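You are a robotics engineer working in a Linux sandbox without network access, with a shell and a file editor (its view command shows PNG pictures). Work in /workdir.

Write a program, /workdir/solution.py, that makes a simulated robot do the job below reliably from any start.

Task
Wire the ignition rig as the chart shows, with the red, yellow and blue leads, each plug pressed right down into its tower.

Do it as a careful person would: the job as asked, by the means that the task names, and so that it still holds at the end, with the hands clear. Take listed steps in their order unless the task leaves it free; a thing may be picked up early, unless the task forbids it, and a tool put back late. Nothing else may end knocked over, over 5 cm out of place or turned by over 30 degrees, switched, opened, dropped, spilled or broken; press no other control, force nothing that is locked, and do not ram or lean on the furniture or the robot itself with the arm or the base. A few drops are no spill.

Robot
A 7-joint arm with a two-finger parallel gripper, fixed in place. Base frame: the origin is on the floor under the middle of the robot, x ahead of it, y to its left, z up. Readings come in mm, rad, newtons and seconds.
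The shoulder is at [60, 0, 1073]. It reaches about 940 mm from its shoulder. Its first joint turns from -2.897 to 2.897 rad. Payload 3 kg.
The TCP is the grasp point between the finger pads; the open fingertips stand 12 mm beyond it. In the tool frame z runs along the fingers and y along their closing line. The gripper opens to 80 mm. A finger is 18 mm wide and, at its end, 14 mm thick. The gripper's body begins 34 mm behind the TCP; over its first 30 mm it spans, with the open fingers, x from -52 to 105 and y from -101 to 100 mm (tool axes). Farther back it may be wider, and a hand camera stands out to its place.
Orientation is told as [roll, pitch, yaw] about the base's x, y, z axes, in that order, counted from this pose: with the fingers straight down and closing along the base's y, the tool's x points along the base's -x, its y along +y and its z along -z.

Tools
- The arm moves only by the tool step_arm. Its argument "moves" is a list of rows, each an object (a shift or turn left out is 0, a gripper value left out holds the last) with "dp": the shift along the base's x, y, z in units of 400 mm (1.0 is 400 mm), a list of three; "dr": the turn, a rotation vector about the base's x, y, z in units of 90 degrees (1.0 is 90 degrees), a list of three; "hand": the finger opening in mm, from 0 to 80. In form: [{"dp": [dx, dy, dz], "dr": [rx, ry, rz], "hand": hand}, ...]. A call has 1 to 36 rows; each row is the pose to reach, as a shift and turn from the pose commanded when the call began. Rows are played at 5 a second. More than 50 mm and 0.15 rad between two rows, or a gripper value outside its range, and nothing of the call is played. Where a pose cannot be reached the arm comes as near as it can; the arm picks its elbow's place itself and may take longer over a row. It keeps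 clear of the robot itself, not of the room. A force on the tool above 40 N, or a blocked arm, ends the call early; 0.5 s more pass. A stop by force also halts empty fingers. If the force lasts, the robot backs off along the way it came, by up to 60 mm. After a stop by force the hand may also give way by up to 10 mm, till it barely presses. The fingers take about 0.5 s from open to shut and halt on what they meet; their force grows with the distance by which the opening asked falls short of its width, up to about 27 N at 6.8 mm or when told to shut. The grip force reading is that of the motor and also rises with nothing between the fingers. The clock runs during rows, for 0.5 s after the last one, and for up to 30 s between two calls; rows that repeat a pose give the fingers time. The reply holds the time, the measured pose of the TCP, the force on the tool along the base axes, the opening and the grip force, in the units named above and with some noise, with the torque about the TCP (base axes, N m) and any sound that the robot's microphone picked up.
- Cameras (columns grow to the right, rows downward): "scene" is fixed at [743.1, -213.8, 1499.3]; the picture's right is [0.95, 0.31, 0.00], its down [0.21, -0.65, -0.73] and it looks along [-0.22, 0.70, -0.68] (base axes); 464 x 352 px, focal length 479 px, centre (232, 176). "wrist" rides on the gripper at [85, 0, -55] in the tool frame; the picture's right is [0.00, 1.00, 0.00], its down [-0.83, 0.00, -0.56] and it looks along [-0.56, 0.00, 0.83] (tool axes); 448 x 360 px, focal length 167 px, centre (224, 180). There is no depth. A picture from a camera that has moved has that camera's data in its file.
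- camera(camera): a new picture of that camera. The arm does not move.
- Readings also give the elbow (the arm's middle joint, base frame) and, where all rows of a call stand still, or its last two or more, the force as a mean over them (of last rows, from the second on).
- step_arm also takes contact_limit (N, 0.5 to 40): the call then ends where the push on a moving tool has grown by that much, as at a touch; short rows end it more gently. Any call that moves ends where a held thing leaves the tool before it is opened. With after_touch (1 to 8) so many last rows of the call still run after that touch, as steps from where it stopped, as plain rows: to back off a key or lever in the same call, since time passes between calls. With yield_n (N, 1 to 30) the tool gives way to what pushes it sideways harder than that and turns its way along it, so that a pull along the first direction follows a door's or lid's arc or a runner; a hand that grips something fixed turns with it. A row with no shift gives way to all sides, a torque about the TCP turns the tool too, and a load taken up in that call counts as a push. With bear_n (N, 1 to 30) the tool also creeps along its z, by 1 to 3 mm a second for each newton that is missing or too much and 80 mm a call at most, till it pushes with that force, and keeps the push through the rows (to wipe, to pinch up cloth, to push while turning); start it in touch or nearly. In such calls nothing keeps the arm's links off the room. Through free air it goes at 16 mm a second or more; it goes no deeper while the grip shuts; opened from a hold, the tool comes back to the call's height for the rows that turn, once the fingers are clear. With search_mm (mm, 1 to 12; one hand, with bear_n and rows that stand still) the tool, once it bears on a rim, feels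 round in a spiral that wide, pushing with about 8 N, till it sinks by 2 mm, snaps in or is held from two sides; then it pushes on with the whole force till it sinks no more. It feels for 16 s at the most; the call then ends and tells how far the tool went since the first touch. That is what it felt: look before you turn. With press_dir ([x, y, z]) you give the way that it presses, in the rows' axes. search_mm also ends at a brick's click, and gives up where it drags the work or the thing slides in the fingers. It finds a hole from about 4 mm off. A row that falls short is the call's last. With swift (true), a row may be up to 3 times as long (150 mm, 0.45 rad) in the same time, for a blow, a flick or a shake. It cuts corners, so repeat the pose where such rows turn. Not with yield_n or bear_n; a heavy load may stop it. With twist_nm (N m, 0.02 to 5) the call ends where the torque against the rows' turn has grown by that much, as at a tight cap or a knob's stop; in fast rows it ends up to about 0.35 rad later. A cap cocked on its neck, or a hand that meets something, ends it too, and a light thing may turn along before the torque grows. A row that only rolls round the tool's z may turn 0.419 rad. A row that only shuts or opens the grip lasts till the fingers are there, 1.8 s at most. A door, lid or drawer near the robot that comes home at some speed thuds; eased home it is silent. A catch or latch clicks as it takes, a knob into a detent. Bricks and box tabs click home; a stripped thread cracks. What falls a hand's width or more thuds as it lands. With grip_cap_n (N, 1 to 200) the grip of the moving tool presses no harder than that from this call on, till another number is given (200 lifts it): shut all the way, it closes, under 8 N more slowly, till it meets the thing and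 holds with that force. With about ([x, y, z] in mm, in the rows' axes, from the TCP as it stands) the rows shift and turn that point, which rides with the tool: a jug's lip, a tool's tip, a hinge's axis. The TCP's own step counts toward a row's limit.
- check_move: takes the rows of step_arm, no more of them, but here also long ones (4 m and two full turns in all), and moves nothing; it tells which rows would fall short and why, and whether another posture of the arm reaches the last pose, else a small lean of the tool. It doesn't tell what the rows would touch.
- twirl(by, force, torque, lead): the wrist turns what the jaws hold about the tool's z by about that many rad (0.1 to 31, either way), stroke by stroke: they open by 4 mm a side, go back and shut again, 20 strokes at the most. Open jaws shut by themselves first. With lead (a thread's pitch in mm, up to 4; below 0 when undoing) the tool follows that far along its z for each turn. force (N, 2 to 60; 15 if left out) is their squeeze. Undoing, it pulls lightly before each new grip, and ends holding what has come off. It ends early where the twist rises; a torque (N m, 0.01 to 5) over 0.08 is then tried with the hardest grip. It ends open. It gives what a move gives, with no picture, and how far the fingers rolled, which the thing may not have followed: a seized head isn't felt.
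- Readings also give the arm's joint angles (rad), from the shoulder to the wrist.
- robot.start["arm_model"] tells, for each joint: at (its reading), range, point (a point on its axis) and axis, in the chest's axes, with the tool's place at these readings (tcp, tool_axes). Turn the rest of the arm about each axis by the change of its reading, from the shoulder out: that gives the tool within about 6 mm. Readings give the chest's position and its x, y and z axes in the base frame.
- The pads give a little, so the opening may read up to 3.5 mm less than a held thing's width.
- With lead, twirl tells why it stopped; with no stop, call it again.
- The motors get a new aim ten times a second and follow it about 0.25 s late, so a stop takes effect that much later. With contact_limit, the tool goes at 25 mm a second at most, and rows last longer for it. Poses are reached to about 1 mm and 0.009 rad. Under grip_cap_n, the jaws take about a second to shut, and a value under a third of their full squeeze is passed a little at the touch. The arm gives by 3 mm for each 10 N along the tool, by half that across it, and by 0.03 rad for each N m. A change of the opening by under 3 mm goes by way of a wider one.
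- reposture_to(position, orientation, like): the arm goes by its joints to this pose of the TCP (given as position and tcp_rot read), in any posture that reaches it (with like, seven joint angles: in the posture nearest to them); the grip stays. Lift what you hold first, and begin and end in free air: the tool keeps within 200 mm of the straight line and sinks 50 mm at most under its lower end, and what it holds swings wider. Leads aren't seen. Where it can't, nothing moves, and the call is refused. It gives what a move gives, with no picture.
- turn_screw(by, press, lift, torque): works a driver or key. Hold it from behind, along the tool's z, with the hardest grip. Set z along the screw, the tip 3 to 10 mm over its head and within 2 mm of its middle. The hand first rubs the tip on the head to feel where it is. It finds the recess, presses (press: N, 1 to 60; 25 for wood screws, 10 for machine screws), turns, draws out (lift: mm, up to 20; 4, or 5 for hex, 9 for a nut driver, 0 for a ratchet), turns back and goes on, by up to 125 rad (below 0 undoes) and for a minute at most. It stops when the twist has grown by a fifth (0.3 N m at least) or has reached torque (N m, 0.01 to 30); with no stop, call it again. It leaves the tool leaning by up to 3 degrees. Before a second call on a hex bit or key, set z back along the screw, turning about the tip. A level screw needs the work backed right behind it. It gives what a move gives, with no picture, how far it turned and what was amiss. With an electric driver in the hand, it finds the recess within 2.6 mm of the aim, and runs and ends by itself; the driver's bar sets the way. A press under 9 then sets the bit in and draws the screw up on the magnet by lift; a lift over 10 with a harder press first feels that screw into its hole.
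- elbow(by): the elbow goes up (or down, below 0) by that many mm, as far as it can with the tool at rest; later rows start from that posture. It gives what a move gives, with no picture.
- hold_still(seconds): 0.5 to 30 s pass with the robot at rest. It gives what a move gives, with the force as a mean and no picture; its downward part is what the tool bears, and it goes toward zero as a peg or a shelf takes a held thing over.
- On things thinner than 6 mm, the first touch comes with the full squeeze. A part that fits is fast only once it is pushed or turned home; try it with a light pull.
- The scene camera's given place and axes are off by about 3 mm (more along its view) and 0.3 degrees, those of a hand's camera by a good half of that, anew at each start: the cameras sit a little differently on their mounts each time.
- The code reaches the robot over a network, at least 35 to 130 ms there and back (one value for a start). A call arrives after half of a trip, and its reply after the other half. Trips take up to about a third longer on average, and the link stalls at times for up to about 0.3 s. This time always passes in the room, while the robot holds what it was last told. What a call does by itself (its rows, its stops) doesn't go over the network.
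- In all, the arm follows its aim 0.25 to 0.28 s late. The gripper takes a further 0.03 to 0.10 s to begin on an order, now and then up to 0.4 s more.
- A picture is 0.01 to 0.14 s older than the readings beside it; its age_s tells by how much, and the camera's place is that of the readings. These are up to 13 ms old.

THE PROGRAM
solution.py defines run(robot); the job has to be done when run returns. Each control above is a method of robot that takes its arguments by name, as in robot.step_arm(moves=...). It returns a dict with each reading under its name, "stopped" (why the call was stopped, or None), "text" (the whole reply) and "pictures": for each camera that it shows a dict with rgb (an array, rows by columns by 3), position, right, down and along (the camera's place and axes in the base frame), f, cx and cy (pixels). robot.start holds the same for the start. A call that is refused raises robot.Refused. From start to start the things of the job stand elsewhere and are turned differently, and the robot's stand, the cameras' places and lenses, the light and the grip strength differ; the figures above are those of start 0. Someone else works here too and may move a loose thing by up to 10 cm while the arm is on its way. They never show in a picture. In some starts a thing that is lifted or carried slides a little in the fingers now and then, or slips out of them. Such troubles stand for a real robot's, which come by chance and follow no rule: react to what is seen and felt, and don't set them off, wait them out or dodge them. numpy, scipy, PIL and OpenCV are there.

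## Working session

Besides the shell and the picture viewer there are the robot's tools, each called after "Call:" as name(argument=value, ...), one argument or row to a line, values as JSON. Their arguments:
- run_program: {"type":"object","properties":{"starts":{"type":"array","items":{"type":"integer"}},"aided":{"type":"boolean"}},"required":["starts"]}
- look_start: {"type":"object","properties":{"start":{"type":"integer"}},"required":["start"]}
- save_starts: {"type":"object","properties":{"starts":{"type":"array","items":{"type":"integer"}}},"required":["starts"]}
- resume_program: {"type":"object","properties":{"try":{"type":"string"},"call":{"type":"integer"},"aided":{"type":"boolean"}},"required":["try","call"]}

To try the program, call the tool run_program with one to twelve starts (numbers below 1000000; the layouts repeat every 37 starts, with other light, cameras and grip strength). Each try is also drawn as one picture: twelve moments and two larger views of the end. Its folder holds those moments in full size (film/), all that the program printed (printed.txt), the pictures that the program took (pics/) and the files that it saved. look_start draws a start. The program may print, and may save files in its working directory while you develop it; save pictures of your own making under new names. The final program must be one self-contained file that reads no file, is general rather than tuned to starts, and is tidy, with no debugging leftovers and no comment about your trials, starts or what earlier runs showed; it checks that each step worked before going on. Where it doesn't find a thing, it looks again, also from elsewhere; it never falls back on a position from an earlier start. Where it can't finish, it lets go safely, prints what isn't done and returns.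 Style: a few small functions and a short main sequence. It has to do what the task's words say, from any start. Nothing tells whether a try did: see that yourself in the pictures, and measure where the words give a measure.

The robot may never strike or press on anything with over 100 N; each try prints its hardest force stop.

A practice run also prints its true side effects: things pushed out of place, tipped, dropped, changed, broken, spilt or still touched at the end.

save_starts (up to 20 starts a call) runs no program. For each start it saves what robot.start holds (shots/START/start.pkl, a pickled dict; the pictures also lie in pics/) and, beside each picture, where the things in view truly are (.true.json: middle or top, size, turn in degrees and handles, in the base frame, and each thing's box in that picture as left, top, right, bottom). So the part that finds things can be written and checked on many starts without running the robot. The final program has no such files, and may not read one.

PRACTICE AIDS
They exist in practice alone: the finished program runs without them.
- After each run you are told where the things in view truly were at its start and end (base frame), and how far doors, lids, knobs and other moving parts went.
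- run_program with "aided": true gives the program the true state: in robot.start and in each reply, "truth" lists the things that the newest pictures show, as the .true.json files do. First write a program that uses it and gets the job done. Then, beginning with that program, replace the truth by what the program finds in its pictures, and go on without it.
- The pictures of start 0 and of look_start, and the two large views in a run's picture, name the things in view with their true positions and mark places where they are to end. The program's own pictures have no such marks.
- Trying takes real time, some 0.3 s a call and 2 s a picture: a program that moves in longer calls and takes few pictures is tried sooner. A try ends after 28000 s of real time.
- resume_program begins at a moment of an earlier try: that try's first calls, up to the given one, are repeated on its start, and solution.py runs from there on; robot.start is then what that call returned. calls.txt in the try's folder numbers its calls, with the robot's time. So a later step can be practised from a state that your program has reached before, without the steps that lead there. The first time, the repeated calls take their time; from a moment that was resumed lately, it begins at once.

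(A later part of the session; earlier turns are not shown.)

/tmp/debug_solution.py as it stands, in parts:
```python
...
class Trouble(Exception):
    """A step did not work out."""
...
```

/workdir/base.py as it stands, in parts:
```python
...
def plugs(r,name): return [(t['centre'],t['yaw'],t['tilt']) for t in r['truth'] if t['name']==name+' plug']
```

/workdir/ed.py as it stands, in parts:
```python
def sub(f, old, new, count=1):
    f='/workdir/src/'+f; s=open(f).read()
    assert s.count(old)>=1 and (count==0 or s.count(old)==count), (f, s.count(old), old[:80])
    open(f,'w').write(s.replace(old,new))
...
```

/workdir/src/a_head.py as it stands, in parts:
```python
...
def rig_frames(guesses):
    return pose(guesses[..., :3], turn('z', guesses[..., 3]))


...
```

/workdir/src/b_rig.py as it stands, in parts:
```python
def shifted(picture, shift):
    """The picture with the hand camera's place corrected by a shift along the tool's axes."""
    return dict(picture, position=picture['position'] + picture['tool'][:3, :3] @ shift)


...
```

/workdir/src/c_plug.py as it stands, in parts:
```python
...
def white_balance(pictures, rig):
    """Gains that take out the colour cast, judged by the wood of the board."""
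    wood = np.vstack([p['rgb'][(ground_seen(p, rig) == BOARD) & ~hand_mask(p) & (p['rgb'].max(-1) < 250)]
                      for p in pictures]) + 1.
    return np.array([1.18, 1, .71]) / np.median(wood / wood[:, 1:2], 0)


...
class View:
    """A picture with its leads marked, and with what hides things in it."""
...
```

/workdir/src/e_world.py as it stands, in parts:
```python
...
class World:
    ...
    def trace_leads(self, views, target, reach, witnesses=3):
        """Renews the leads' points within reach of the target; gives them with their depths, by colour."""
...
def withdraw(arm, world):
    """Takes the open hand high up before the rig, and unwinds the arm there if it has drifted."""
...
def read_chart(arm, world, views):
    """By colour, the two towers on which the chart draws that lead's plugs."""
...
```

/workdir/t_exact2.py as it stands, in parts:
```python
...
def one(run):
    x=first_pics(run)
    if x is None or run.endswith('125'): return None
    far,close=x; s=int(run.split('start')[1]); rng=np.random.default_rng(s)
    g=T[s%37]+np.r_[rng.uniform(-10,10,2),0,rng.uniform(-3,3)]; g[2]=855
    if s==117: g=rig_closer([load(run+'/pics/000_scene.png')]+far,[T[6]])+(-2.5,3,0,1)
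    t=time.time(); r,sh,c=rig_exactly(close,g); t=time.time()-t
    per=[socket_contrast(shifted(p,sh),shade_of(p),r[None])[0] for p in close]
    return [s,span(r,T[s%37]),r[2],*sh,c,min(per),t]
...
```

```bash
cd /workdir; cat src/d_arm.py src/e_world.py
```

```text
# ---------------------------------------------------------------- the arm

class Trouble(Exception):
    """A step did not work out."""


def split(axes):
    """A tool's orientation as a lean (rotation vector) after a yaw about the vertical."""
    z = axes[..., :, 2]
    across = np.cross((0, 0, -1), z)
    size = np.linalg.norm(across, axis=-1, keepdims=True)
    lean = across / np.maximum(size, 1e-9) * np.arctan2(size, -z[..., 2:])
    return lean, bearing((Rotation.from_rotvec(-lean).as_matrix() @ axes @ DOWN)[..., :, 0])


def wrist_yaw(tool):
    """The tool's yaw, unwrapped so that it can be interpolated within the last joint's range."""
    return wrap(split(tool[..., :3, :3])[1], bearing(apply(tool, (0, 0, -207)) - SHOULDER) + 45)


def strain(tool):
    """Zero where the arm reaches a pose with ease, above one where it can't."""
    flange = apply(tool, (0, 0, -207)) - SHOULDER
    along = (flange * tool[..., :3, 2]).sum(-1)
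    stretch = np.hypot(np.sqrt((flange ** 2).sum(-1) - along ** 2) - 88, along)
    twist = abs(wrist_yaw(tool) - bearing(flange) - 45)
    return np.maximum.reduce([(stretch - 680) / 32, (300 - stretch) / 50, (twist - 130) / 25, 0 * twist])


def between(start, end, step):
    """Poses from start (left out) to end, at most step mm and step / 3 rad per 100 apart."""
    ends = np.array([[*t[:3, 3], *split(t[:3, :3])[0], wrist_yaw(t)] for t in (start, end)])
    change = ends[1] - ends[0]
    angle = np.linalg.norm(change[3:6]) + np.radians(abs(change[6]))
    count = int(max(np.linalg.norm(change[:3]) / step, angle / min(.13, step * .006))) + 1
    rows = np.linspace(*ends, count + 1)[1:]
    return list(pose(rows[:, :3], Rotation.from_rotvec(rows[:, 3:6]).as_matrix() @ turn('z', rows[:, 6]) @ DOWN))


def at_height(tool, height):
    """The tool's pose raised to at least this height."""
    return lift(max(0, height - tool[2, 3])) @ tool


def within_reach(tool):
    """The tool's pose, drawn in towards the shoulder as far as the arm needs."""
    inward = (SHOULDER - tool[:3, 3]) * (1, 1, 0)
    tools = pose(np.outer(np.linspace(0, .4, 25), inward)) @ tool
    return tools[np.maximum(strain(tools), .1).argmin()]


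class Arm:
    """Moves the tool through absolute poses and keeps the newest readings."""

    def __init__(self, robot):
        self.robot, self.reading = robot, robot.start
        self.aim = self.tool
        self.camera_shift = np.zeros(3)
        self.heard = []

    @property
    def tool(self):
        axes = Rotation.from_euler('xyz', self.reading['tcp_rot']).as_matrix() @ DOWN
        return pose(self.reading['position'], axes)

    def is_at(self, goal):
        return span(self.tool[:3, 3], goal[:3, 3], 3) < 4 and abs(self.tool[:3, :3] - goal[:3, :3]).max() < .04

    def has_heard(self, sound):
        """Whether the sound came since this was last asked."""
        heard = any(sound in line for line in self.heard)
        self.heard = [line for line in self.heard if sound not in line]
        return heard

    def rows(self, poses):
        """The poses as shifts and turns from the aim; the turns run on smoothly past half a circle."""
        rows, last = [], np.zeros(3)
        for tool in poses:
            short = Rotation.from_matrix(tool[:3, :3] @ self.aim[:3, :3].T).as_rotvec() / (np.pi / 2)
            long = short * (1 - 4 / max(np.linalg.norm(short), 1e-9))
            last = min(short, long, key=lambda way: np.linalg.norm(way - last))
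            rows.append({'dp': ((tool[:3, 3] - self.aim[:3, 3]) / 400).tolist(), 'dr': last.tolist()})
        return rows

    def route(self, goals, step):
        poses = [self.aim]
        for goal in goals:
            poses += between(poses[-1], goal, step)
        return poses[1:]

    def play(self, poses, hand=None, **options):
        """One call of step_arm; true if it ran to its end."""
        rows = [row if hand is None else dict(row, hand=hand) for row in self.rows(poses)]
        try:
            self.reading = self.robot.step_arm(moves=rows, **options)
        except self.robot.Refused:
            note('REFUSED', __import__('traceback').format_exc()[-200:])  #DBG
            return False
        self.heard += [line for line in self.reading['text'].splitlines() if line.startswith('heard')]
        astray = np.linalg.norm(self.tool[:3, 3] - poses[-1][:3, 3]) > 5
        self.aim = self.tool if self.reading['stopped'] or astray else poses[-1]
        return not self.reading['stopped']

    def move(self, *goals, step=30, **options):
        poses = self.route(goals, step)
        while poses and self.play(poses[:36], **options):
            poses = self.route(poses[36:37], step) + poses[37:]
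        return not poses

    def set_fingers(self, opening):
        self.aim = self.tool
        self.play([self.aim] * 2, hand=opening)
        self.aim = self.tool

    def unwind(self):
        """Brings the arm back into its plain posture, with the tool high in free air."""
        azimuth = np.radians(bearing(self.tool[:3, 3] - SHOULDER))
        joints = [azimuth, .3, 0, 1.8, 0, 1.2, azimuth - np.radians(wrist_yaw(self.tool))]
        with suppress(self.robot.Refused):
            self.reading = self.robot.reposture_to(position=list(self.reading['position']),
                                                   orientation=list(self.reading['tcp_rot']), like=joints)
        self.aim = self.tool

    def reaches(self, *goals):
        """Whether the arm can go through these poses."""
        poses = self.route(goals, 40)
        poses = [poses[i] for i in np.unique(np.linspace(0, len(poses) - 1, 36).round().astype(int))]
        with suppress(self.robot.Refused):
            answer = self.robot.check_move(moves=self.rows(poses))
            note('check', answer['text'][-200:]) if 'would fall short: row' in answer['text'] else None  #DBG
            return 'would fall short: row' not in answer['text']
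        return False

    def picture(self):
        picture = self.robot.camera(camera='wrist')['pictures']['wrist']
        return shifted(dict(picture, tool=self.tool, opening=self.reading['gripper_width']), self.camera_shift)


# ---------------------------------------------------------------- the workplace

CAMERA = np.array([85., 0, -55])
WORK_AREA = (-490, -300), (490, 175)
ABOVE_LEADS = 180


def finger_points(opening):
    finger = np.vstack([grid([-9, 0, 9], opening / 2 + np.array([0, 7, 14 + max(0, -4 - z) * .4]), [z])
                        for z in (12, 4, -4, -13, -22)])
    return np.vstack([finger, finger * (1, -1, 1)])


# Points on the hand and the wrist (tool frame), with some room to spare.
HAND_POINTS = np.vstack([grid([-23, -8, 8, 23], np.linspace(-102, 102, 18), [-31]),
                         grid([-30, 30], np.linspace(-105, 105, 15), [-46, -62, -78, -95]),
                         grid([-40, -56], [-20, 0, 20], [-38, -62, -86]),
                         grid([55, 80, 95, 110], [-16, 16], [-84]), grid([78, 94, 110], [-16, 0, 16], [-46, -62]),
                         grid([-30, 45], [-92], [-105, -145]),
                         *[ring(60, 12, z) for z in (-125, -180, -240)]])

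# A plug in a tower; it is final once it is right down and its cable is out of the way.
Seated = namedtuple('Seated', 'colour plug final')


class World:
    """What is known of the rig, the chart and the leads."""

    def __init__(self, rig):
        self.rig, self.chart, self.gains, self.wiring = rig, None, None, None
        self.leads = {colour: np.zeros((0, 3)) for colour in COLOURS}
        self.seated, self.unpressed, self.parked = {}, set(), []
        self.failed_picks, self.tries = deque(maxlen=8), Counter()
        self.chance = np.random.default_rng(0)

    def without(self, plug):
        """The same world with this plug taken out of its holder."""
        world = copy.copy(self)
        world.seated = {name: other for name, other in self.seated.items() if span(other.plug[:3, 3], plug[:3, 3]) > 10}
        world.parked = [other for other in self.parked if span(other[:3, 3], plug[:3, 3]) > 10]
        return world

    def open_towers(self, towers):
        return [t for t in towers if t not in self.seated or t in self.unpressed or not self.seated[t].final]

    def has_reseated(self, tower):
        return self.tries[tower, tower, False] > 1

    def local(self, points):
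        return apply(np.linalg.inv(self.rig), points)

    def socket(self, holder, outlet=0):
        """The pose of a plug pressed into a tower or a block, its outlet turned so in the rig's frame."""
        return self.rig @ pose(HOLDERS[holder], turn('z', outlet))

    def outlet(self, plug):
        return bearing(plug[:3, 0] @ self.rig[:3, :3])

    def is_stuck_in(self, plug):
        """Whether the plug's pin is in a tower or in a holder block."""
        return self.clearance(apply(plug, (0, 0, -7))) < -1.5

    def solids(self):
        """The rig's solids, and those of the plugs that stand in it with the stiff ends of their cables."""
        plugs = [(*self.local(apply(plug, (x, 0, 0)))[:2], r, r, r, self.local(apply(plug, (x, 0, top)))[2])
                 for plug in [seated.plug for seated in self.seated.values()] + self.parked
                 for x, r, top in ((0, 8, BOOT_LENGTH), (12, 5, OUTLET_HEIGHT + 5), (21, 3, OUTLET_HEIGHT + 3))]
        return np.vstack([SOLIDS, np.reshape(plugs, (-1, 6))]).astype(np.float32)

    def clearance(self, points):
        """Distance from points to the nearest rigid thing."""
        local = self.local(points).astype(np.float32)
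        least = local[..., 2] - BENCH
        for solid in self.solids():
            least = np.minimum(least, solid_gap(local, solid))
        if self.chart is not None:
            beyond = abs(apply(np.linalg.inv(self.chart), points) - (0, 148, -100)) - (210, 150, 100)
            least = np.minimum(least, np.linalg.norm(np.maximum(beyond, 0), axis=-1) - 8)
        return least

    def room(self, tools, points):
        """The least clearance of these points of the tool, for each pose."""
        return self.clearance(apply(tools, points)).min(-1)

    def free_for_hand(self, tools, spare):
        """Whether the open hand keeps that far from everything, leads included."""
        return ((self.room(tools, np.vstack([HAND_POINTS, finger_points(80)])) > spare)
                & ~np.any(crowding(tools, 80, self.lead_points(), spare - 8), 0))

    def lead_points(self, but=None):
        return np.vstack([points for colour, points in self.leads.items() if colour != but])

    def trace_leads(self, views, target, reach, witnesses=3):
        """Renews the leads' points within reach of the target; gives them with their depths, by colour."""
        middle = self.local(target)[:2]
        low, high = np.maximum(middle - reach, WORK_AREA[0]), np.minimum(middle + reach, WORK_AREA[1])
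        points = grid(np.arange(low[0], high[0], 3.5), np.arange(low[1], high[1], 3.5), np.arange(BENCH + 3, 150, 3.5))
        carved = carve(views, apply(self.rig, points).astype(np.float32), witnesses)
        for colour, (points, depths) in carved.items():
            free = self.clearance(points) > 1
            carved[colour] = points[free], depths[free]
            elsewhere = abs(self.local(self.leads[colour])[:, :2] - middle).max(1) > reach
            self.leads[colour] = np.vstack([self.leads[colour][elsewhere], points[free & (depths > .5)]])
        return carved


def crowding(tools, opening, points, spare=0):
    """How many of the points lie in the way of the fingers, and of the hand, coming in along the tool's z."""
    stride = len(points) // 1200 + 1
    x, y, z = np.moveaxis(apply(np.linalg.inv(tools).astype(np.float32), points[::stride].astype(np.float32)), -1, 0)
    y, z = abs(y) - spare, z - spare
    fingers = (abs(x) < 10 + spare) & (y < opening / 2 + 15) & (z < 13) & (z > -34)
    hand = ((abs(x) < 22 + spare) & (y < 101) & (z < -33)) | ((abs(x - 27) < 80 + spare) & (y < 18) & (z < -42))
    return stride * fingers.sum(-1), stride * hand.sum(-1)


def is_clear(world, load, corners):
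    poses = np.array([tool for ends in zip(corners, corners[1:]) for tool in between(*ends, 10)])
    return world.room(poses, HAND_POINTS).min() > 12 and world.room(poses, load).min() > 8


def raised(world, load, tools, lowest):
    """The poses, raised until the hand can carry its load between them."""
    for height in lowest + np.arange(0, 250, 10):
        corners = [at_height(tool, height) for tool in tools]
        if is_clear(world, load, corners):
            break
    return corners


def lowered(world, load, tool):
    """The pose, lowered until the hand or its load nearly touches."""
    tools = lift(-np.arange(0, 400, 2)) @ tool
    return tools[max(np.argmax(world.room(tools, np.vstack([HAND_POINTS, load])) < 3) - 1, 0)]


def way_over(world, start, goal):
    """Corners of a way for the empty hand, over whatever stands between two poses."""
    low = min(start[2, 3], goal[2, 3])
    for height in np.arange(low, max(low, world.rig[2, 3] + 150) + 30, 30):
        corners = at_height(start, height), at_height(goal, height)
        if world.free_for_hand(np.array(between(*corners, 20)), 20).all():
            break
    return [*corners, goal]


def rise(arm, world):
    """Takes the empty hand up out of the leads by feel; if it hooks one, it goes back and draws out aside."""
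    start, fingers = arm.aim, finger_points(arm.reading['gripper_width'])
    top = world.rig[2, 3] + ABOVE_LEADS
    if start[2, 3] > top - 20:
        return
    for aside in (0, 0, 0), (-110, 0, 0), (0, 110, 0), (0, -110, 0), (110, 0, 0):
        note('UNHOOK', aside) if any(aside) else None  #DBG
        beside = within_reach(pose(start[:3, :3] @ aside * (1, 1, 0)) @ start)
        way = raised(world, fingers, [start, beside], start[2, 3])
        if arm.move(*way, within_reach(at_height(way[1], top)), step=15, contact_limit=7):
            return
        sunk = lift(min(way[0][2, 3] - arm.aim[2, 3], 0)) @ arm.aim
        arm.move(sunk, at_height(start, sunk[2, 3]), start, step=15, contact_limit=7)
    raise Trouble('the hand is caught in a cable')


def travel(arm, world, goal, hand=80):
    up, over, _ = way_over(world, arm.aim, goal)
    if not (arm.move(up) and arm.move(over, over, goal, goal, goal, hand=hand)):
        raise Trouble('the hand met something on its way')


def withdraw(arm, world):
    """Takes the open hand high up before the rig, and unwinds the arm there if it has drifted."""
    place = apply(world.rig, (0, -130, 240))
    rise(arm, world)
    travel(arm, world, within_reach(pose(place, turn('z', bearing(place - SHOULDER) + 30) @ DOWN)))
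    note('joints', np.round(arm.reading['joint angles'], 1))  #DBG
    if np.abs(arm.reading['joint angles'])[[2, 4]].max() > .5:
        arm.unwind()
        note('unwound', np.round(arm.reading['joint angles'], 1))  #DBG


def viewpoints(world, target, count, nearest, lowest, slant=30):
    """Tool poses from which the hand camera sees the target from well spread directions."""
    yaw, lean, distance = grid(np.arange(-96, 193, 24), [0, 15, 30], nearest + np.arange(0, 180, 20)).T
    axes = turn('z', bearing(target - SHOULDER)) @ turn('y', -lean) @ turn('z', yaw) @ DOWN
    sight = axes @ turn('y', -slant)[:, 2]
    tools = pose(target - sight * distance[:, None] - axes @ CAMERA, axes)
    usable = (strain(tools) < .6) & (world.local(tools[:, :3, 3])[:, 2] > lowest) & world.free_for_hand(tools, 22)
    blocked = world.clearance(target - sight[:, None] * np.arange(25, 150, 8)[:, None]).min(1) < 8
    merit = np.where(usable, -.2 * distance - .3 * lean - 60 * blocked - .03 * abs(yaw - 30), -np.inf)
    chosen, apart = [], np.full(len(tools), 55.)
    while len(chosen) < count and np.isfinite(merit).any():
        best = (merit + apart).argmax()
        chosen.append(tools[best])
        apart = np.minimum(apart, np.degrees(np.arccos(np.minimum(sight @ sight[best], 1))))
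        merit[apart < 8] = -np.inf
    return chosen


def look_at(arm, world, target, *arguments):
    """Pictures of the target from its viewpoints, visited in one sweep of the wrist."""
    tools = sorted(viewpoints(world, target, *arguments), key=wrist_yaw)
    if tools and abs(wrist_yaw(tools[-1]) - wrist_yaw(arm.aim)) < abs(wrist_yaw(tools[0]) - wrist_yaw(arm.aim)):
        tools.reverse()
    pictures = []
    for tool in tools:
        travel(arm, world, tool)
        pictures.append(arm.picture())
    return pictures


def survey(arm, world, target, count, nearest, lowest):
    return [View(p, world.rig, world.gains) for p in look_at(arm, world, target, count, nearest, lowest)]


def sightings(arm):
    """Pictures that seem to show the rig, with its (x, y, z, yaw); the arm swings aside for more of them."""
    high = lift(80) @ arm.aim
    for swing in (0, 35, -35, 70, -70):
        if swing:
            arm.move(high, pose(axes=turn('z', swing)) @ high, contact_limit=8)
        for take in (lambda: arm.robot.camera(camera='scene')['pictures']['scene'], arm.picture):
            picture = take()
            guess, likeness = rig_roughly(picture)
            note('sighting', guess, round(likeness, 2))  #DBG
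            if likeness > .55:
                yield picture, guess


def find_rig(arm):
    """Finds the rig, the chart and roughly the leads, and calibrates the hand camera on the sockets."""
    for first, guess in sightings(arm):
        world, far = World(rig_frames(guess)), [first]
        for x in sorted((-170, 170), key=lambda x: span(apply(world.rig, (x, 0, 0)), arm.aim[:3, 3])):
            far += look_at(arm, world, apply(world.rig, (x, -20, BOARD)), 1, 330, 195, 22)
        guess = rig_closer(far, [rig_roughly(picture)[0] for picture in far])
        world.rig = rig_frames(guess)
        world.chart = chart_frames(world.rig, find_chart(far, world.rig))
        close = look_at(arm, world, world.rig[:3, 3], 4, 135, 55, 18)
        guess, shift, contrast = rig_exactly(close, guess) if close else (guess, 0, 0)
        note('rig', guess.round(1), shift.round(1), round(contrast, 2))  #DBG
        if contrast > .4:
            world.rig, arm.camera_shift = rig_frames(guess), shift
            world.gains = white_balance(far[1:] + close, world.rig)
            views = [View(shifted(p, shift), world.rig, world.gains) for p in far[1:] + close]
            world.trace_leads(views, world.rig[:3, 3], 500, 2)
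            world.wiring = read_chart(arm, world, views + [View(first, world.rig, world.gains)])
            return world
        withdraw(arm, world)
    raise Trouble('the rig was not found')


def follow_rig(world, views):
    """Keeps up with a board that has been shifted, by its open sockets and its plugs; true if it has been."""
    def marks(guesses):
        total = sum(socket_contrast(view.picture, shade_of(view.picture), guesses) for view in views)
        for tower, seated in world.seated.items():
            boots = apply(rig_frames(guesses), grid([TOWERS[tower]], [0], [7, 17, 27]))
            depths = np.nan_to_num([view.depth_within(boots, [seated.colour])[0] for view in views])
            total += depths.clip(0, 7).mean(2).sum(0) / 70
        return total / len(views)

    old = np.r_[world.rig[:3, 3], bearing(world.rig[:3, 0])]
    new = rig_closer([view.picture for view in views], [old])
    for spans in (((15, 16), (15, 16), (0, 1), (6, 9)), ((2, 9), (2, 9), (0, 1), (1, 5))):
        new = best_of(around(new, *spans), marks)
    before, after = marks(np.array([old, new]))
    note('follow', (new - old).round(1), round(before, 2), round(after, 2))  #DBG
    if after < max(before + .15, .3):
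        return False
    shift, world.rig = rig_frames(new) @ np.linalg.inv(world.rig), rig_frames(new)
    world.seated = {tower: seated._replace(plug=shift @ seated.plug) for tower, seated in world.seated.items()}
    world.leads = {colour: apply(shift, points) for colour, points in world.leads.items()}
    world.parked = [shift @ plug for plug in world.parked]
    return True


def read_chart(arm, world, views):
    """By colour, the two towers on which the chart draws that lead's plugs."""
    patches = np.array(CHART_PLUGS)[:, None] + grid(np.arange(-12, 13, 3), [-6, 0, 6], [0])
    for x in (0, -100, 100, None):
        shown = np.max([[sample(view.cover[colour], *project(view.picture, apply(world.chart, patches))[:2]).mean(1)
                         for colour in COLOURS] for view in views], 0)
        note('chart', shown.round(1).tolist())  #DBG
        wiring = {colour: [tower for tower, share in zip(TOWERS, shares) if share > .25]
                  for colour, shares in zip(COLOURS, shown * (shown == shown.max(0)))}
        if all(len(towers) == 2 for towers in wiring.values()):
            return wiring
        if x is not None:
            views = views + survey(arm, world, apply(world.chart, (x, 185, 0)), 2, 260, 150)
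    raise Trouble('the chart could not be read')
```

```bash
cd /workdir; cat src/g_act.py src/h_main.py src/x_debug.py
```

```text
# ---------------------------------------------------------------- handling a plug

HANGING_HEIGHT, LANDING_HEIGHT = 360, 150


def load_points(grip):
    """Points on the fingers and on the plug that they hold (tool frame)."""
    return np.vstack([finger_points(16), apply(np.linalg.inv(grip), PLUG_POINTS)])


def carry_way(world, plan):
    """Corners of the way from the pick to above the holder; a tower is come at from the cable's side."""
    place, job = plan.socket @ plan.grip, plan.job
    start, lowest = world.local(plan.pick[:3, 3]), place[2, 3] + PIN_LENGTH + 12
    if job.hang is not None:
        x, y, _ = world.local(np.vstack([world.leads[job.colour], plan.pick[:3, 3]])).mean(0)
        airy = [within_reach(pose(apply(world.rig, point), tool[:3, :3])) for point, tool in (
            ((x, np.clip(y, -130, start[1]), HANGING_HEIGHT), plan.pick),
            ((*job.end[:2], HANGING_HEIGHT), place), ((*job.end[:2], LANDING_HEIGHT), place))]
        return [lift(50) @ plan.pick, *airy, lift(100) @ place, at_height(place, lowest)]
    lane = world.rig[:3, 1] * np.sign(world.outlet(plan.socket)) * np.clip(abs(start[1]), 25, 50)
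    corners = [plan.pick, pose(lane) @ place, place] if job.holder in TOWERS else [plan.pick, place]
    return raised(world, load_points(plan.grip), corners, max(lowest, plan.pick[2, 3] + 22))


def reachable(arm, world, plan):
    rest = world.without(plan.job.plug)
    coming, carrying = way_over(world, arm.aim, plan.pick @ lift(-APPROACH)), carry_way(rest, plan)
    return (is_clear(rest, load_points(plan.grip), carrying)
            and arm.reaches(*coming, plan.pick, *carrying, plan.socket @ plan.grip))


def let_go(arm, opening=PICK_OPENING):
    arm.set_fingers(opening)
    arm.move(arm.aim @ lift(-APPROACH), step=8)


def holds_boot(arm):
    return 13 < arm.reading['gripper_width'] < 18


def approach(arm, world, pick, opening):
    world.failed_picks.append(pick)
    travel(arm, world, pick @ lift(-APPROACH), opening)
    if not arm.is_at(pick @ lift(-APPROACH)):
        raise Trouble('the arm fell short of the lead')


def grasp(arm, pick):
    """Goes on from the approach to the pick and shuts the fingers."""
    arm.move(pick @ lift(-25), step=10, contact_limit=8)
    arm.move(pick, step=5, contact_limit=8)
    if not arm.is_at(pick):
        note('touch', (np.linalg.inv(pick) @ arm.tool)[:3, 3].round(1))  #DBG
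        let_go(arm)
        raise Trouble('the fingers met something beside the lead')
    arm.set_fingers(0)
    note('shut', arm.reading['gripper_width'], (np.linalg.inv(pick) @ arm.tool)[:3, 3].round(1))  #DBG


def pick_up(arm, world, plan):
    """Grips the plug and lifts it a little; gives the tool's pose in the plug's frame."""
    job = plan.job
    approach(arm, world, plan.pick, PICK_OPENING)
    pixels = Silhouettes([View(arm.picture(), world.rig, world.gains)], job.colour, middle_of(job.plug))
    note('pre', job.colour, job.plug, round(pixels.agreement(job.plug), 2))  #DBG
    if pixels.agreement(job.plug) < .65:
        raise Trouble('the plug is not where it was seen')
    grasp(arm, plan.pick)
    grip = plan.grip @ pose((np.linalg.inv(plan.pick) @ arm.tool)[:3, 3] * (1, 0, 1))
    if holds_boot(arm):
        lifted = arm.move(lift(22) @ arm.aim, step=4, contact_limit=28 if world.is_stuck_in(job.plug) else 10)
        world.seated, world.parked = world.without(job.plug).seated, world.without(job.plug).parked
        arm.has_heard('pop')
        if lifted and holds_boot(arm):
            return grip
    let_go(arm)
    raise Trouble('the plug did not come with the fingers')


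def laying_way(world, colour, start, goal, plug):
    """Corners of a way that takes a held end of a lead over the rig and the other leads, down to the board."""
    grip = np.linalg.inv(plug) @ start
    dangle = min(span(start[:3, 3], middle_of(plug), 3) + 25, 120)
    others = np.vstack([world.lead_points(but=colour), apply(world.rig, (0, 0, BENCH))])
    beneath = cdist(others[:, :2], np.linspace(start[:2, 3], goal[:2, 3])).min(1) < 40
    lowest = others[beneath, 2].max(initial=start[2, 3] + 30 - dangle) + dangle
    load = np.vstack([finger_points(16), ring(dangle / 2, 8, dangle / 2), (0, 0, dangle)])
    corners = raised(world, load, [start, goal], lowest)
    return [*corners, lowered(world, load_points(grip) if dangle < 100 else finger_points(16), corners[-1])]


def put_down(arm, world, way):
    """Carries what the fingers hold along a way, or as far as it comes, and lets go low down."""
    if not (way and arm.move(*way, step=15, contact_limit=12)):
        arm.move(lowered(world, finger_points(PICK_OPENING), arm.aim), step=15, contact_limit=4)
    let_go(arm)


def lay_down(arm, world, job, grip):
    """Puts the held plug on a free place of the board."""
    plug, way = arm.aim @ np.linalg.inv(grip), []
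    if not holds_boot(arm):
        return let_go(arm)
    for start, goal in layings(world, job.colour, arm.aim[None], np.zeros(1), plug, job.end):
        way = laying_way(world, job.colour, start, goal, plug)
    put_down(arm, world, way)


def is_in_hole(arm):
    """Whether the held plug meets a wall to both sides."""
    middle = arm.aim
    free = [arm.move(middle @ pose((0, side, 0)), step=1.5, contact_limit=4) for side in (4.5, -4.5)]
    note('wiggle', free)  #DBG
    arm.move(middle, step=3)
    return not any(free)


def insert(arm, socket, grip):
    """Feels the held plug into a holder and presses; gives how far it then stands above its seat."""
    above = lift(PIN_LENGTH + 8) @ socket
    tip = apply(np.linalg.inv(grip), (0, 0, -PIN_LENGTH))
    arm.move(above @ grip, step=8, contact_limit=8)
    start = pose(apply(above @ grip, tip) - apply(arm.tool, tip)) @ arm.aim
    arm.picture()  #DBG
    keep('hand', dict(plug=arm.tool @ np.linalg.inv(grip), tool=arm.tool, opening=arm.reading['gripper_width']))  #DBG
    note('hold', _D['colour'], arm.tool @ np.linalg.inv(grip), arm.reading['gripper_width'])  #DBG
    arm.has_heard('snap')
    state = lambda what: note(what, (np.linalg.inv(socket) @ arm.tool @ np.linalg.inv(grip))[:3, 3].round(1), np.round(arm.reading['wrist_force']))  #DBG
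    arm.move(start, lift(-PIN_LENGTH - 10) @ start, step=3, contact_limit=5)
    state('touch')  #DBG
    arm.play([arm.aim] * 6, bear_n=22, search_mm=6, press_dir=[0, 0, -1])
    state('search')  #DBG
    return apply(arm.tool, tip)[2] + PIN_LENGTH - socket[2, 3]


def push(arm, level, force):
    """Bears down on a plug; true if it snaps in or the tool is at the level of a plug that is right down."""
    arm.has_heard('snap')
    arm.play([arm.aim] * 10, bear_n=force, press_dir=[0, 0, -1])
    note('thumb', force, True, round(arm.tool[2, 3] - level, 1), np.round(arm.reading['wrist_force']))  #DBG
    return arm.has_heard('snap') or -2.5 < arm.tool[2, 3] - level < .7


def press_down(arm, world, tower):
    """Presses on a tower's plug with the shut fingers, and notes whether it stands right down."""
    top = world.socket(tower)[:3, 3] + (0, 0, BOOT_LENGTH + 12)
    tools = pose(top, turn('z', bearing(top - SHOULDER) + np.arange(-60, 151, 15)) @ DOWN)
    tool = tools[np.argmax(np.minimum(world.room(tools, HAND_POINTS), 30) - reach_costs(tools)
                           - .02 * abs(wrist_yaw(tools) - wrist_yaw(arm.aim)))]
    rise(arm, world)
    arm.set_fingers(0)
    travel(arm, world, lift(30) @ tool, 0)
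    if not arm.is_at(lift(30) @ tool):
        raise Trouble('the arm fell short of the plug')
    touched = not arm.move(lift(-9) @ tool, step=3, contact_limit=6)
    note('thumb', tower, touched, 0, '') if not touched else None  #DBG
    down = touched and any(push(arm, top[2], force) for force in (24, 30))
    arm.move(lift(30) @ tool, step=10)
    world.unpressed.discard(tower)
    if not touched:
        del world.seated[tower]
    elif not down:
        world.seated[tower] = world.seated[tower]._replace(final=False)
    rise(arm, world)


def transfer(arm, world, plan):
    """Takes a plug to its holder and presses it in."""
    job = plan.job
    _D['colour'] = job.colour  #DBG
    grip = pick_up(arm, world, plan)
    carried = arm.move(*carry_way(world, plan), step=15, contact_limit=8) and holds_boot(arm)
    height = insert(arm, plan.socket, grip) if carried else np.inf
    snapped = carried and arm.has_heard('snap')
    if not snapped and (height > PIN_LENGTH - 4 or not is_in_hole(arm)):
        lay_down(arm, world, job, grip)
        raise Trouble('the plug did not go in' if carried else 'the lead caught on something or slipped out')
    let_go(arm, RELEASE_OPENING)
    world.failed_picks.pop()
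    world.leads[job.colour] = np.linspace(apply(plan.socket, (30, 0, OUTLET_HEIGHT)), apply(world.rig, job.end), 100)
    if job.holder in TOWERS:
        tidy = np.isfinite(hindrance(world, job.colour, job.holder, world.outlet(plan.socket)))
        world.seated[job.holder] = Seated(job.colour, plan.socket, tidy or world.has_reseated(job.holder))
        if not snapped or height > .3:
            world.unpressed.add(job.holder)
            press_down(arm, world, job.holder)


def pull_clear(arm, world, colour, end, anchor):
    """Takes a badly placed end of a lead by its plug or its cable to free board; false if there is no way."""
    views = survey(arm, world, middle_of(end), 5, 190, -30)
    if not views:
        return False
    world.trace_leads(views, middle_of(end), 150)
    pixels, rest = Silhouettes(views, colour, middle_of(end)), world.without(end)
    plug = fit_plug(pixels, [end])
    holds = [cable_picks(rest, colour, middle_of(end))]
    if pixels.agreement(plug) > .85:
        end = plug
        holds.append(picks(rest, plug, range(-180, 180, 15))[1:])
    for pick, goal in islice(layings(rest, colour, *map(np.concatenate, zip(*holds)), end, anchor), 15):
        way = laying_way(rest, colour, pick, goal, end)
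        if arm.reaches(*way_over(world, arm.aim, pick @ lift(-APPROACH)), pick, *way):
            note('clear', colour, describe_laying(world, end, pick, way))  #DBG
            approach(arm, world, pick, PICK_OPENING)
            grasp(arm, pick)
            if not 1 < arm.reading['gripper_width'] < 22:
                let_go(arm)
                raise Trouble('the lead is not between the fingers')
            put_down(arm, rest, way)
            world.leads[colour] = np.linspace(way[-1][:3, 3], apply(world.rig, anchor), 100)
            return True
    return False


# ---------------------------------------------------------------- the job

STEPS_IN_A_ROW, STEPS_PER_LEAD, STEPS_IN_ALL = 24, 48, 85


def places_to_look(world, colour):
    """The middle of where the lead was last seen, its two ends, and then all over the board."""
    for part in range(3):
        lead = world.local(world.leads[colour])
        if len(lead):
            middle = np.percentile(lead, (10, 90), axis=0).mean(0)
            end = farthest(lead, middle)
            yield (middle, end, farthest(lead, end))[part][:2], 210 if part else 260
    yield from ((place, 260) for place in ((-250, 0), (0, -130), (250, 0), (0, 80)))


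def locate(arm, world, colour):
    """The loose plugs of a lead and the views that show them; notes plugs found standing in its towers."""
    wanted = sum(tower not in world.seated for tower in world.wiring[colour])
    plugs, views, world.parked = [], [], []
    for look, (place, distance) in enumerate(places_to_look(world, colour)):
        target = apply(world.rig, (*place + world.chance.uniform(-20, 20, 2), BOARD + 20))
        views += (seen := survey(arm, world, target, 4, distance, 100))
        points, depths = world.trace_leads(seen, target, 250)[colour]
        new = (world.clearance(points) > 6) & np.all([span(points, middle_of(p), 3) > 22 for p in plugs], 0)
        plugs += find_plugs(seen, colour, points[new], depths[new], wanted - len(plugs))
        if len(plugs) == wanted or (look >= 2 and len(world.leads[colour]) > 150):
            break
    for tower in world.wiring[colour]:
        for plug in [p for p in plugs if span(p[:3, 3], world.socket(tower)[:3, 3], 3) < 9 and p[2, 2] > .9]:
            world.seated[tower] = Seated(colour, plug, False)
            plugs = [p for p in plugs if p is not plug]
    world.parked = [plug for plug in plugs if world.is_stuck_in(plug) and plug[2, 2] > .9]
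    return plugs, views


def carry_out(arm, world, best, views):
    """Measures the plug of a plan from near by and does its job; false if the arm finds no way."""
    job = best.job
    target = middle_of(job.plug)
    nearest = sorted(views, key=lambda view: span(view.picture['position'], target, 3))[:4]
    pixels = Silhouettes(nearest + survey(arm, world, target, 3, 150, -60), job.colour, target)
    plug = fit_plug(pixels, [job.plug])
    note('close', job.colour, plug, pixels.overlaps(plug).round(2))  #DBG
    if pixels.agreement(plug) < .8:
        raise Trouble('the plug is not where it was seen')
    for plan in islice(plans(world, job._replace(plug=plug)), 20):
        if plan.cost < best.cost + 15 and reachable(arm, world, plan):
            note('plan', describe(world, plan))  #DBG
            world.tries[kind_of(job)] += 1
            transfer(arm, world, plan)
            return True
    return False


def free_an_end(arm, world, colour, loose):
    """Moves one of a lead's ends that are not yet in a tower to free board; false if there is no way."""
    held = [world.seated[tower].plug for tower in world.wiring[colour] if tower in world.seated]
    ends = sorted(loose, key=lambda plug: world.is_stuck_in(plug) + 1.3 * world.chance.random()) + held
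    while len(ends) < 2 and len(world.leads[colour]):
        ends.insert(0, pose(farthest(world.leads[colour], (ends + [world.rig])[0][:3, 3]) - (0, 0, BOOT_LENGTH / 2)))
    return len(held) < 2 == len(ends) and pull_clear(arm, world, colour, ends[0], world.local(middle_of(ends[1])))


def advance(arm, world, colour, step):
    """Does the most promising job for a lead; the longer it has taken, the more variously it is tried."""
    loose, views = locate(arm, world, colour)
    keep('state', dict(world=world.__dict__, loose=loose, colour=colour))  #DBG
    patience, last_resort = (32, 52) + world.chance.uniform(-1, 1.5, 2) * min(step, 15)
    options = [plan for job in jobs(world, colour, loose, patience) for plan in islice(plans(world, job), 1)]
    note('options', [plan.job.holder.replace('distributor ', 'd').replace('tester ', 't').replace('block ', 'b') + ('H' if plan.job.hang else '') + f':{plan.cost:.0f}' for plan in sorted(options, key=lambda p: p.cost)[:5]], round(last_resort), len(loose))  #DBG
    for plan in sorted(options + [None], key=lambda plan: plan.cost if plan else last_resort):
        if carry_out(arm, world, plan, views) if plan else free_an_end(arm, world, colour, loose):
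            return
    raise Trouble(f'the {colour} lead can not be taken')


def inspect(arm, world):
    """Looks how the rig and the seated plugs stand; presses on, and gives, those that may have come up."""
    views = survey(arm, world, world.rig[:3, 3], 4, 200, 90)
    if not views or follow_rig(world, views):
        raise Trouble('the rig is not where it was')
    world.trace_leads(views, world.rig[:3, 3], 170)
    if arm.has_heard('pop'):
        world.unpressed.update(world.seated)
    for tower, (colour, plug, final) in list(world.seated.items()):
        pixels = Silhouettes(views, colour, middle_of(plug))
        seen = fit_plug(pixels, [plug])
        note('inspect', colour, seen, round(pixels.agreement(seen), 2), (middle_of(seen) - middle_of(plug)).round(1))  #DBG
        in_place = pixels.agreement(seen) > .8 and span(middle_of(seen), middle_of(plug), 3) < 3.5
        if in_place:
            final = final and (cable_gap(world, tower, world.outlet(seen)) > 17 or world.has_reseated(tower))
            world.seated[tower] = Seated(colour, world.socket(tower, world.outlet(seen)), final)
        if not in_place or seen[2, 3] > plug[2, 3] + 1.1:
            world.unpressed.add(tower)
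    doubtful = sorted(world.unpressed.intersection(world.seated))
    for tower in doubtful:
        press_down(arm, world, tower)
    return doubtful


def wire(arm, world):
    """Works on the leads in turn till all plugs are seen to be in, or it is no use."""
    steps, checks = dict.fromkeys(COLOURS, 0), 0
    for _ in range(STEPS_IN_ALL):
        if _D['clock'] > 6500:  #DBG
            return  #DBG
        try:
            withdraw(arm, world)
            pressed = inspect(arm, world)
            left = [c for c in COLOURS if world.open_towers(world.wiring[c]) and steps[c] < STEPS_PER_LEAD]
            if left:
                colour = min(left, key=lambda c: steps[c] // STEPS_IN_A_ROW)
                steps[colour] += 1
                advance(arm, world, colour, steps[colour] - 1)
            elif not pressed or (checks := checks + 1) > 2:
                return
        except Trouble as trouble:
            note('TROUBLE', trouble)  #DBG
            print(f'Trying again: {trouble}.')


def run(robot):
    robot = watched(robot)  #DBG
    arm = Arm(robot)
    try:
        world = find_rig(arm)
        wire(arm, world)
        for tower in world.open_towers(TOWERS):
            print(f'Not done: the plug for {tower} is not seated.')
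        withdraw(arm, world)
    except Trouble as trouble:
        print(f'Not done: {trouble}.')
    finish(locals().get('world'))  #DBG


import pickle, time, copy
_D = dict(truth=[], n=0, log=[], kept=[], clock=0, t0=time.time())
np.set_printoptions(suppress=True, linewidth=200)


def _cmp(colour, plug):
    T = [t for t in _D['truth'] if t['name'] == colour + ' plug']
    c = apply(plug, (4.5, 0, 10))
    tilt = round(np.degrees(np.arccos(np.clip(plug[2, 2], -1, 1))))
    if not T:
        return f"at {apply(np.linalg.inv(_D['rig']), c).round()} tilt {tilt}"
    t = min(T, key=lambda t: np.linalg.norm(c - t['centre']))
    return f"at {apply(np.linalg.inv(_D['rig']), c).round()} out {bearing(plug[:3, 0] @ _D['rig'][:3, :3]):.0f} axis {bearing(plug[:3, 2] @ _D['rig'][:3, :3]):.0f} err {(c - t['centre']).round(1)} yaw{wrap(bearing(plug[:3, 0]) - t['yaw']):+.0f} tilt {tilt}/{t['tilt']}"


def note(*a):
    a = list(a)
    if a[0] == 'rig':
        _D['rig'] = rig_frames(a[1])
    if len(a) > 2 and isinstance(a[2], np.ndarray) and a[2].shape == (4, 4):
        a[2] = _cmp(a[1], a[2])
    with open('log.txt', 'a') as f:
        print(_D['n'], *a, file=f)


def keep(kind, data):
    if 'world' in data:
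        data['world'] = dict(data['world'], seated={k: tuple(v) for k, v in data['world']['seated'].items()})
    with open('kept.pkl', 'ab') as f:
        pickle.dump((kind, _D['n'], data, _D['truth']), f)


def describe(world, plan):
    g = plan.grip
    lean = lambda t: round(np.degrees(np.arccos(np.clip(-t[2, 2], -1, 1))))
    return (f"{plan.job.colour} {plan.job.source}->{plan.job.holder} end {plan.job.end[:2].round()}{' HANG' if plan.job.hang else ''} cost {plan.cost:.1f} from {world.local(middle_of(plan.job.plug)).round()} tcp {g[:3, 3].round()} spin {bearing(g[:3, 1]) - 90:.0f} "
            f"lean {lean(g)} picklean {lean(plan.pick)} outlet {wrap(bearing(plan.socket[:3, 0]) - bearing(world.rig[:3, 0])):.0f} "
            f"turn {wrist_yaw(plan.socket @ g) - wrist_yaw(plan.pick):.0f}")


def describe_laying(world, plug, pick, way):
    tilt = lambda p: round(np.degrees(np.arccos(np.clip(p[2, 2], -1, 1))))
    laid = way[-1] @ np.linalg.inv(pick) @ plug
    at = lambda p: tuple(int(x) for x in world.local(p).round())
    return (f"{at(middle_of(plug))} held {span(pick[:3, 3], middle_of(plug), 3):.0f} off -> {at(middle_of(laid))} over {at(way[1][:3, 3])[2]} "
            f"tilt {tilt(plug)}->{tilt(laid)} lean {180 - tilt(pick)}->{180 - tilt(way[-1])} turn {wrist_yaw(way[-1]) - wrist_yaw(pick):.0f}")


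def finish(world):
    print('seated', world and len(world.seated), 'clock', _D['clock'], 'calls', _D['n'], 'real', round(time.time() - _D['t0']))


def watched(robot):
    class Watched:
        start = robot.start
        Refused = robot.Refused

        def __getattr__(self, name):
            def call(**k):
                _D['n'] += 1
                r = getattr(robot, name)(**k)
                if name == 'camera':
                    _D['truth'] = r.get('truth', [])
                _D['clock'] = r.get('clock', _D['clock'])
                if name == 'step_arm' and (r['stopped'] or 'heard' in r['text'] or 'short' in r['text']):
                    note('   !', str(r['stopped']).split('; the commanded')[0].replace('the force on the tool changed by as much as was asked', 'limit')[8:], [l for l in r['text'].splitlines() if 'heard' in l or 'short' in l], np.round(r['wrist_force']))
                return r
            return call
    return Watched()
```

```bash
cd /workdir; cp -r src src_old6; cat > /tmp/e.py <<'EOF'
from ed import *
sub('e_world.py', """            world.rig, arm.camera_shift = rig_frames(guess), shift
            world.gains = white_balance(far[1:] + close, world.rig)
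            views = [View(shifted(p, shift), world.rig, world.gains) for p in far[1:] + close]
            world.trace_leads(views, world.rig[:3, 3], 500, 2)
            world.wiring = read_chart(arm, world, views + [View(first, world.rig, world.gains)])
            return world
        withdraw(arm, world)
    raise Trouble('the rig was not found')
""", """            world.rig = rig_frames(guess)
            world.gains = white_balance(far[1:] + close, world.rig)
            views = [View(shifted(p, shift), world.rig, world.gains) for p in far[1:] + close]
            world.trace_leads(views, world.rig[:3, 3], 500, 2)
            world.wiring = read_chart(arm, world, views + [View(first, world.rig, world.gains)])
        if world.wiring:
            arm.camera_shift = shift
            return world
        withdraw(arm, world)
    raise Trouble('the rig and its chart were not found')
""")
sub('e_world.py', '''    """By colour, the two towers on which the chart draws that lead's plugs."""''', '''    """By colour, the two towers on which the chart draws that lead's plugs; None if it can't be read."""''')
sub('e_world.py', """    raise Trouble('the chart could not be read')
""", """    return None
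""")
EOF
cat ed.py; PYTHONPATH=. python3 /tmp/e.py; diff src/e_world.py src_old6/e_world.py
```

```text
def sub(f, old, new, count=1):
    f='/workdir/src/'+f; s=open(f).read()
    assert s.count(old)>=1 and (count==0 or s.count(old)==count), (f, s.count(old), old[:80])
    open(f,'w').write(s.replace(old,new))
def cut(f, start, end, new):
    """replace from the text start up to (not including) the text end (None: end of file)"""
    f='/workdir/src/'+f; s=open(f).read(); i=s.index(start); j=len(s) if end is None else s.index(end,i)
    open(f,'w').write(s[:i]+new+s[j:])
244c244
<             world.rig = rig_frames(guess)
---
>             world.rig, arm.camera_shift = rig_frames(guess), shift
249,250d248
<         if world.wiring:
<             arm.camera_shift = shift
253c251
<     raise Trouble('the rig and its chart were not found')
---
>     raise Trouble('the rig was not found')
282c280
<     """By colour, the two towers on which the chart draws that lead's plugs; None if it can't be read."""
---
>     """By colour, the two towers on which the chart draws that lead's plugs."""
294c292
<     return None
---
>     raise Trouble('the chart could not be read')
```

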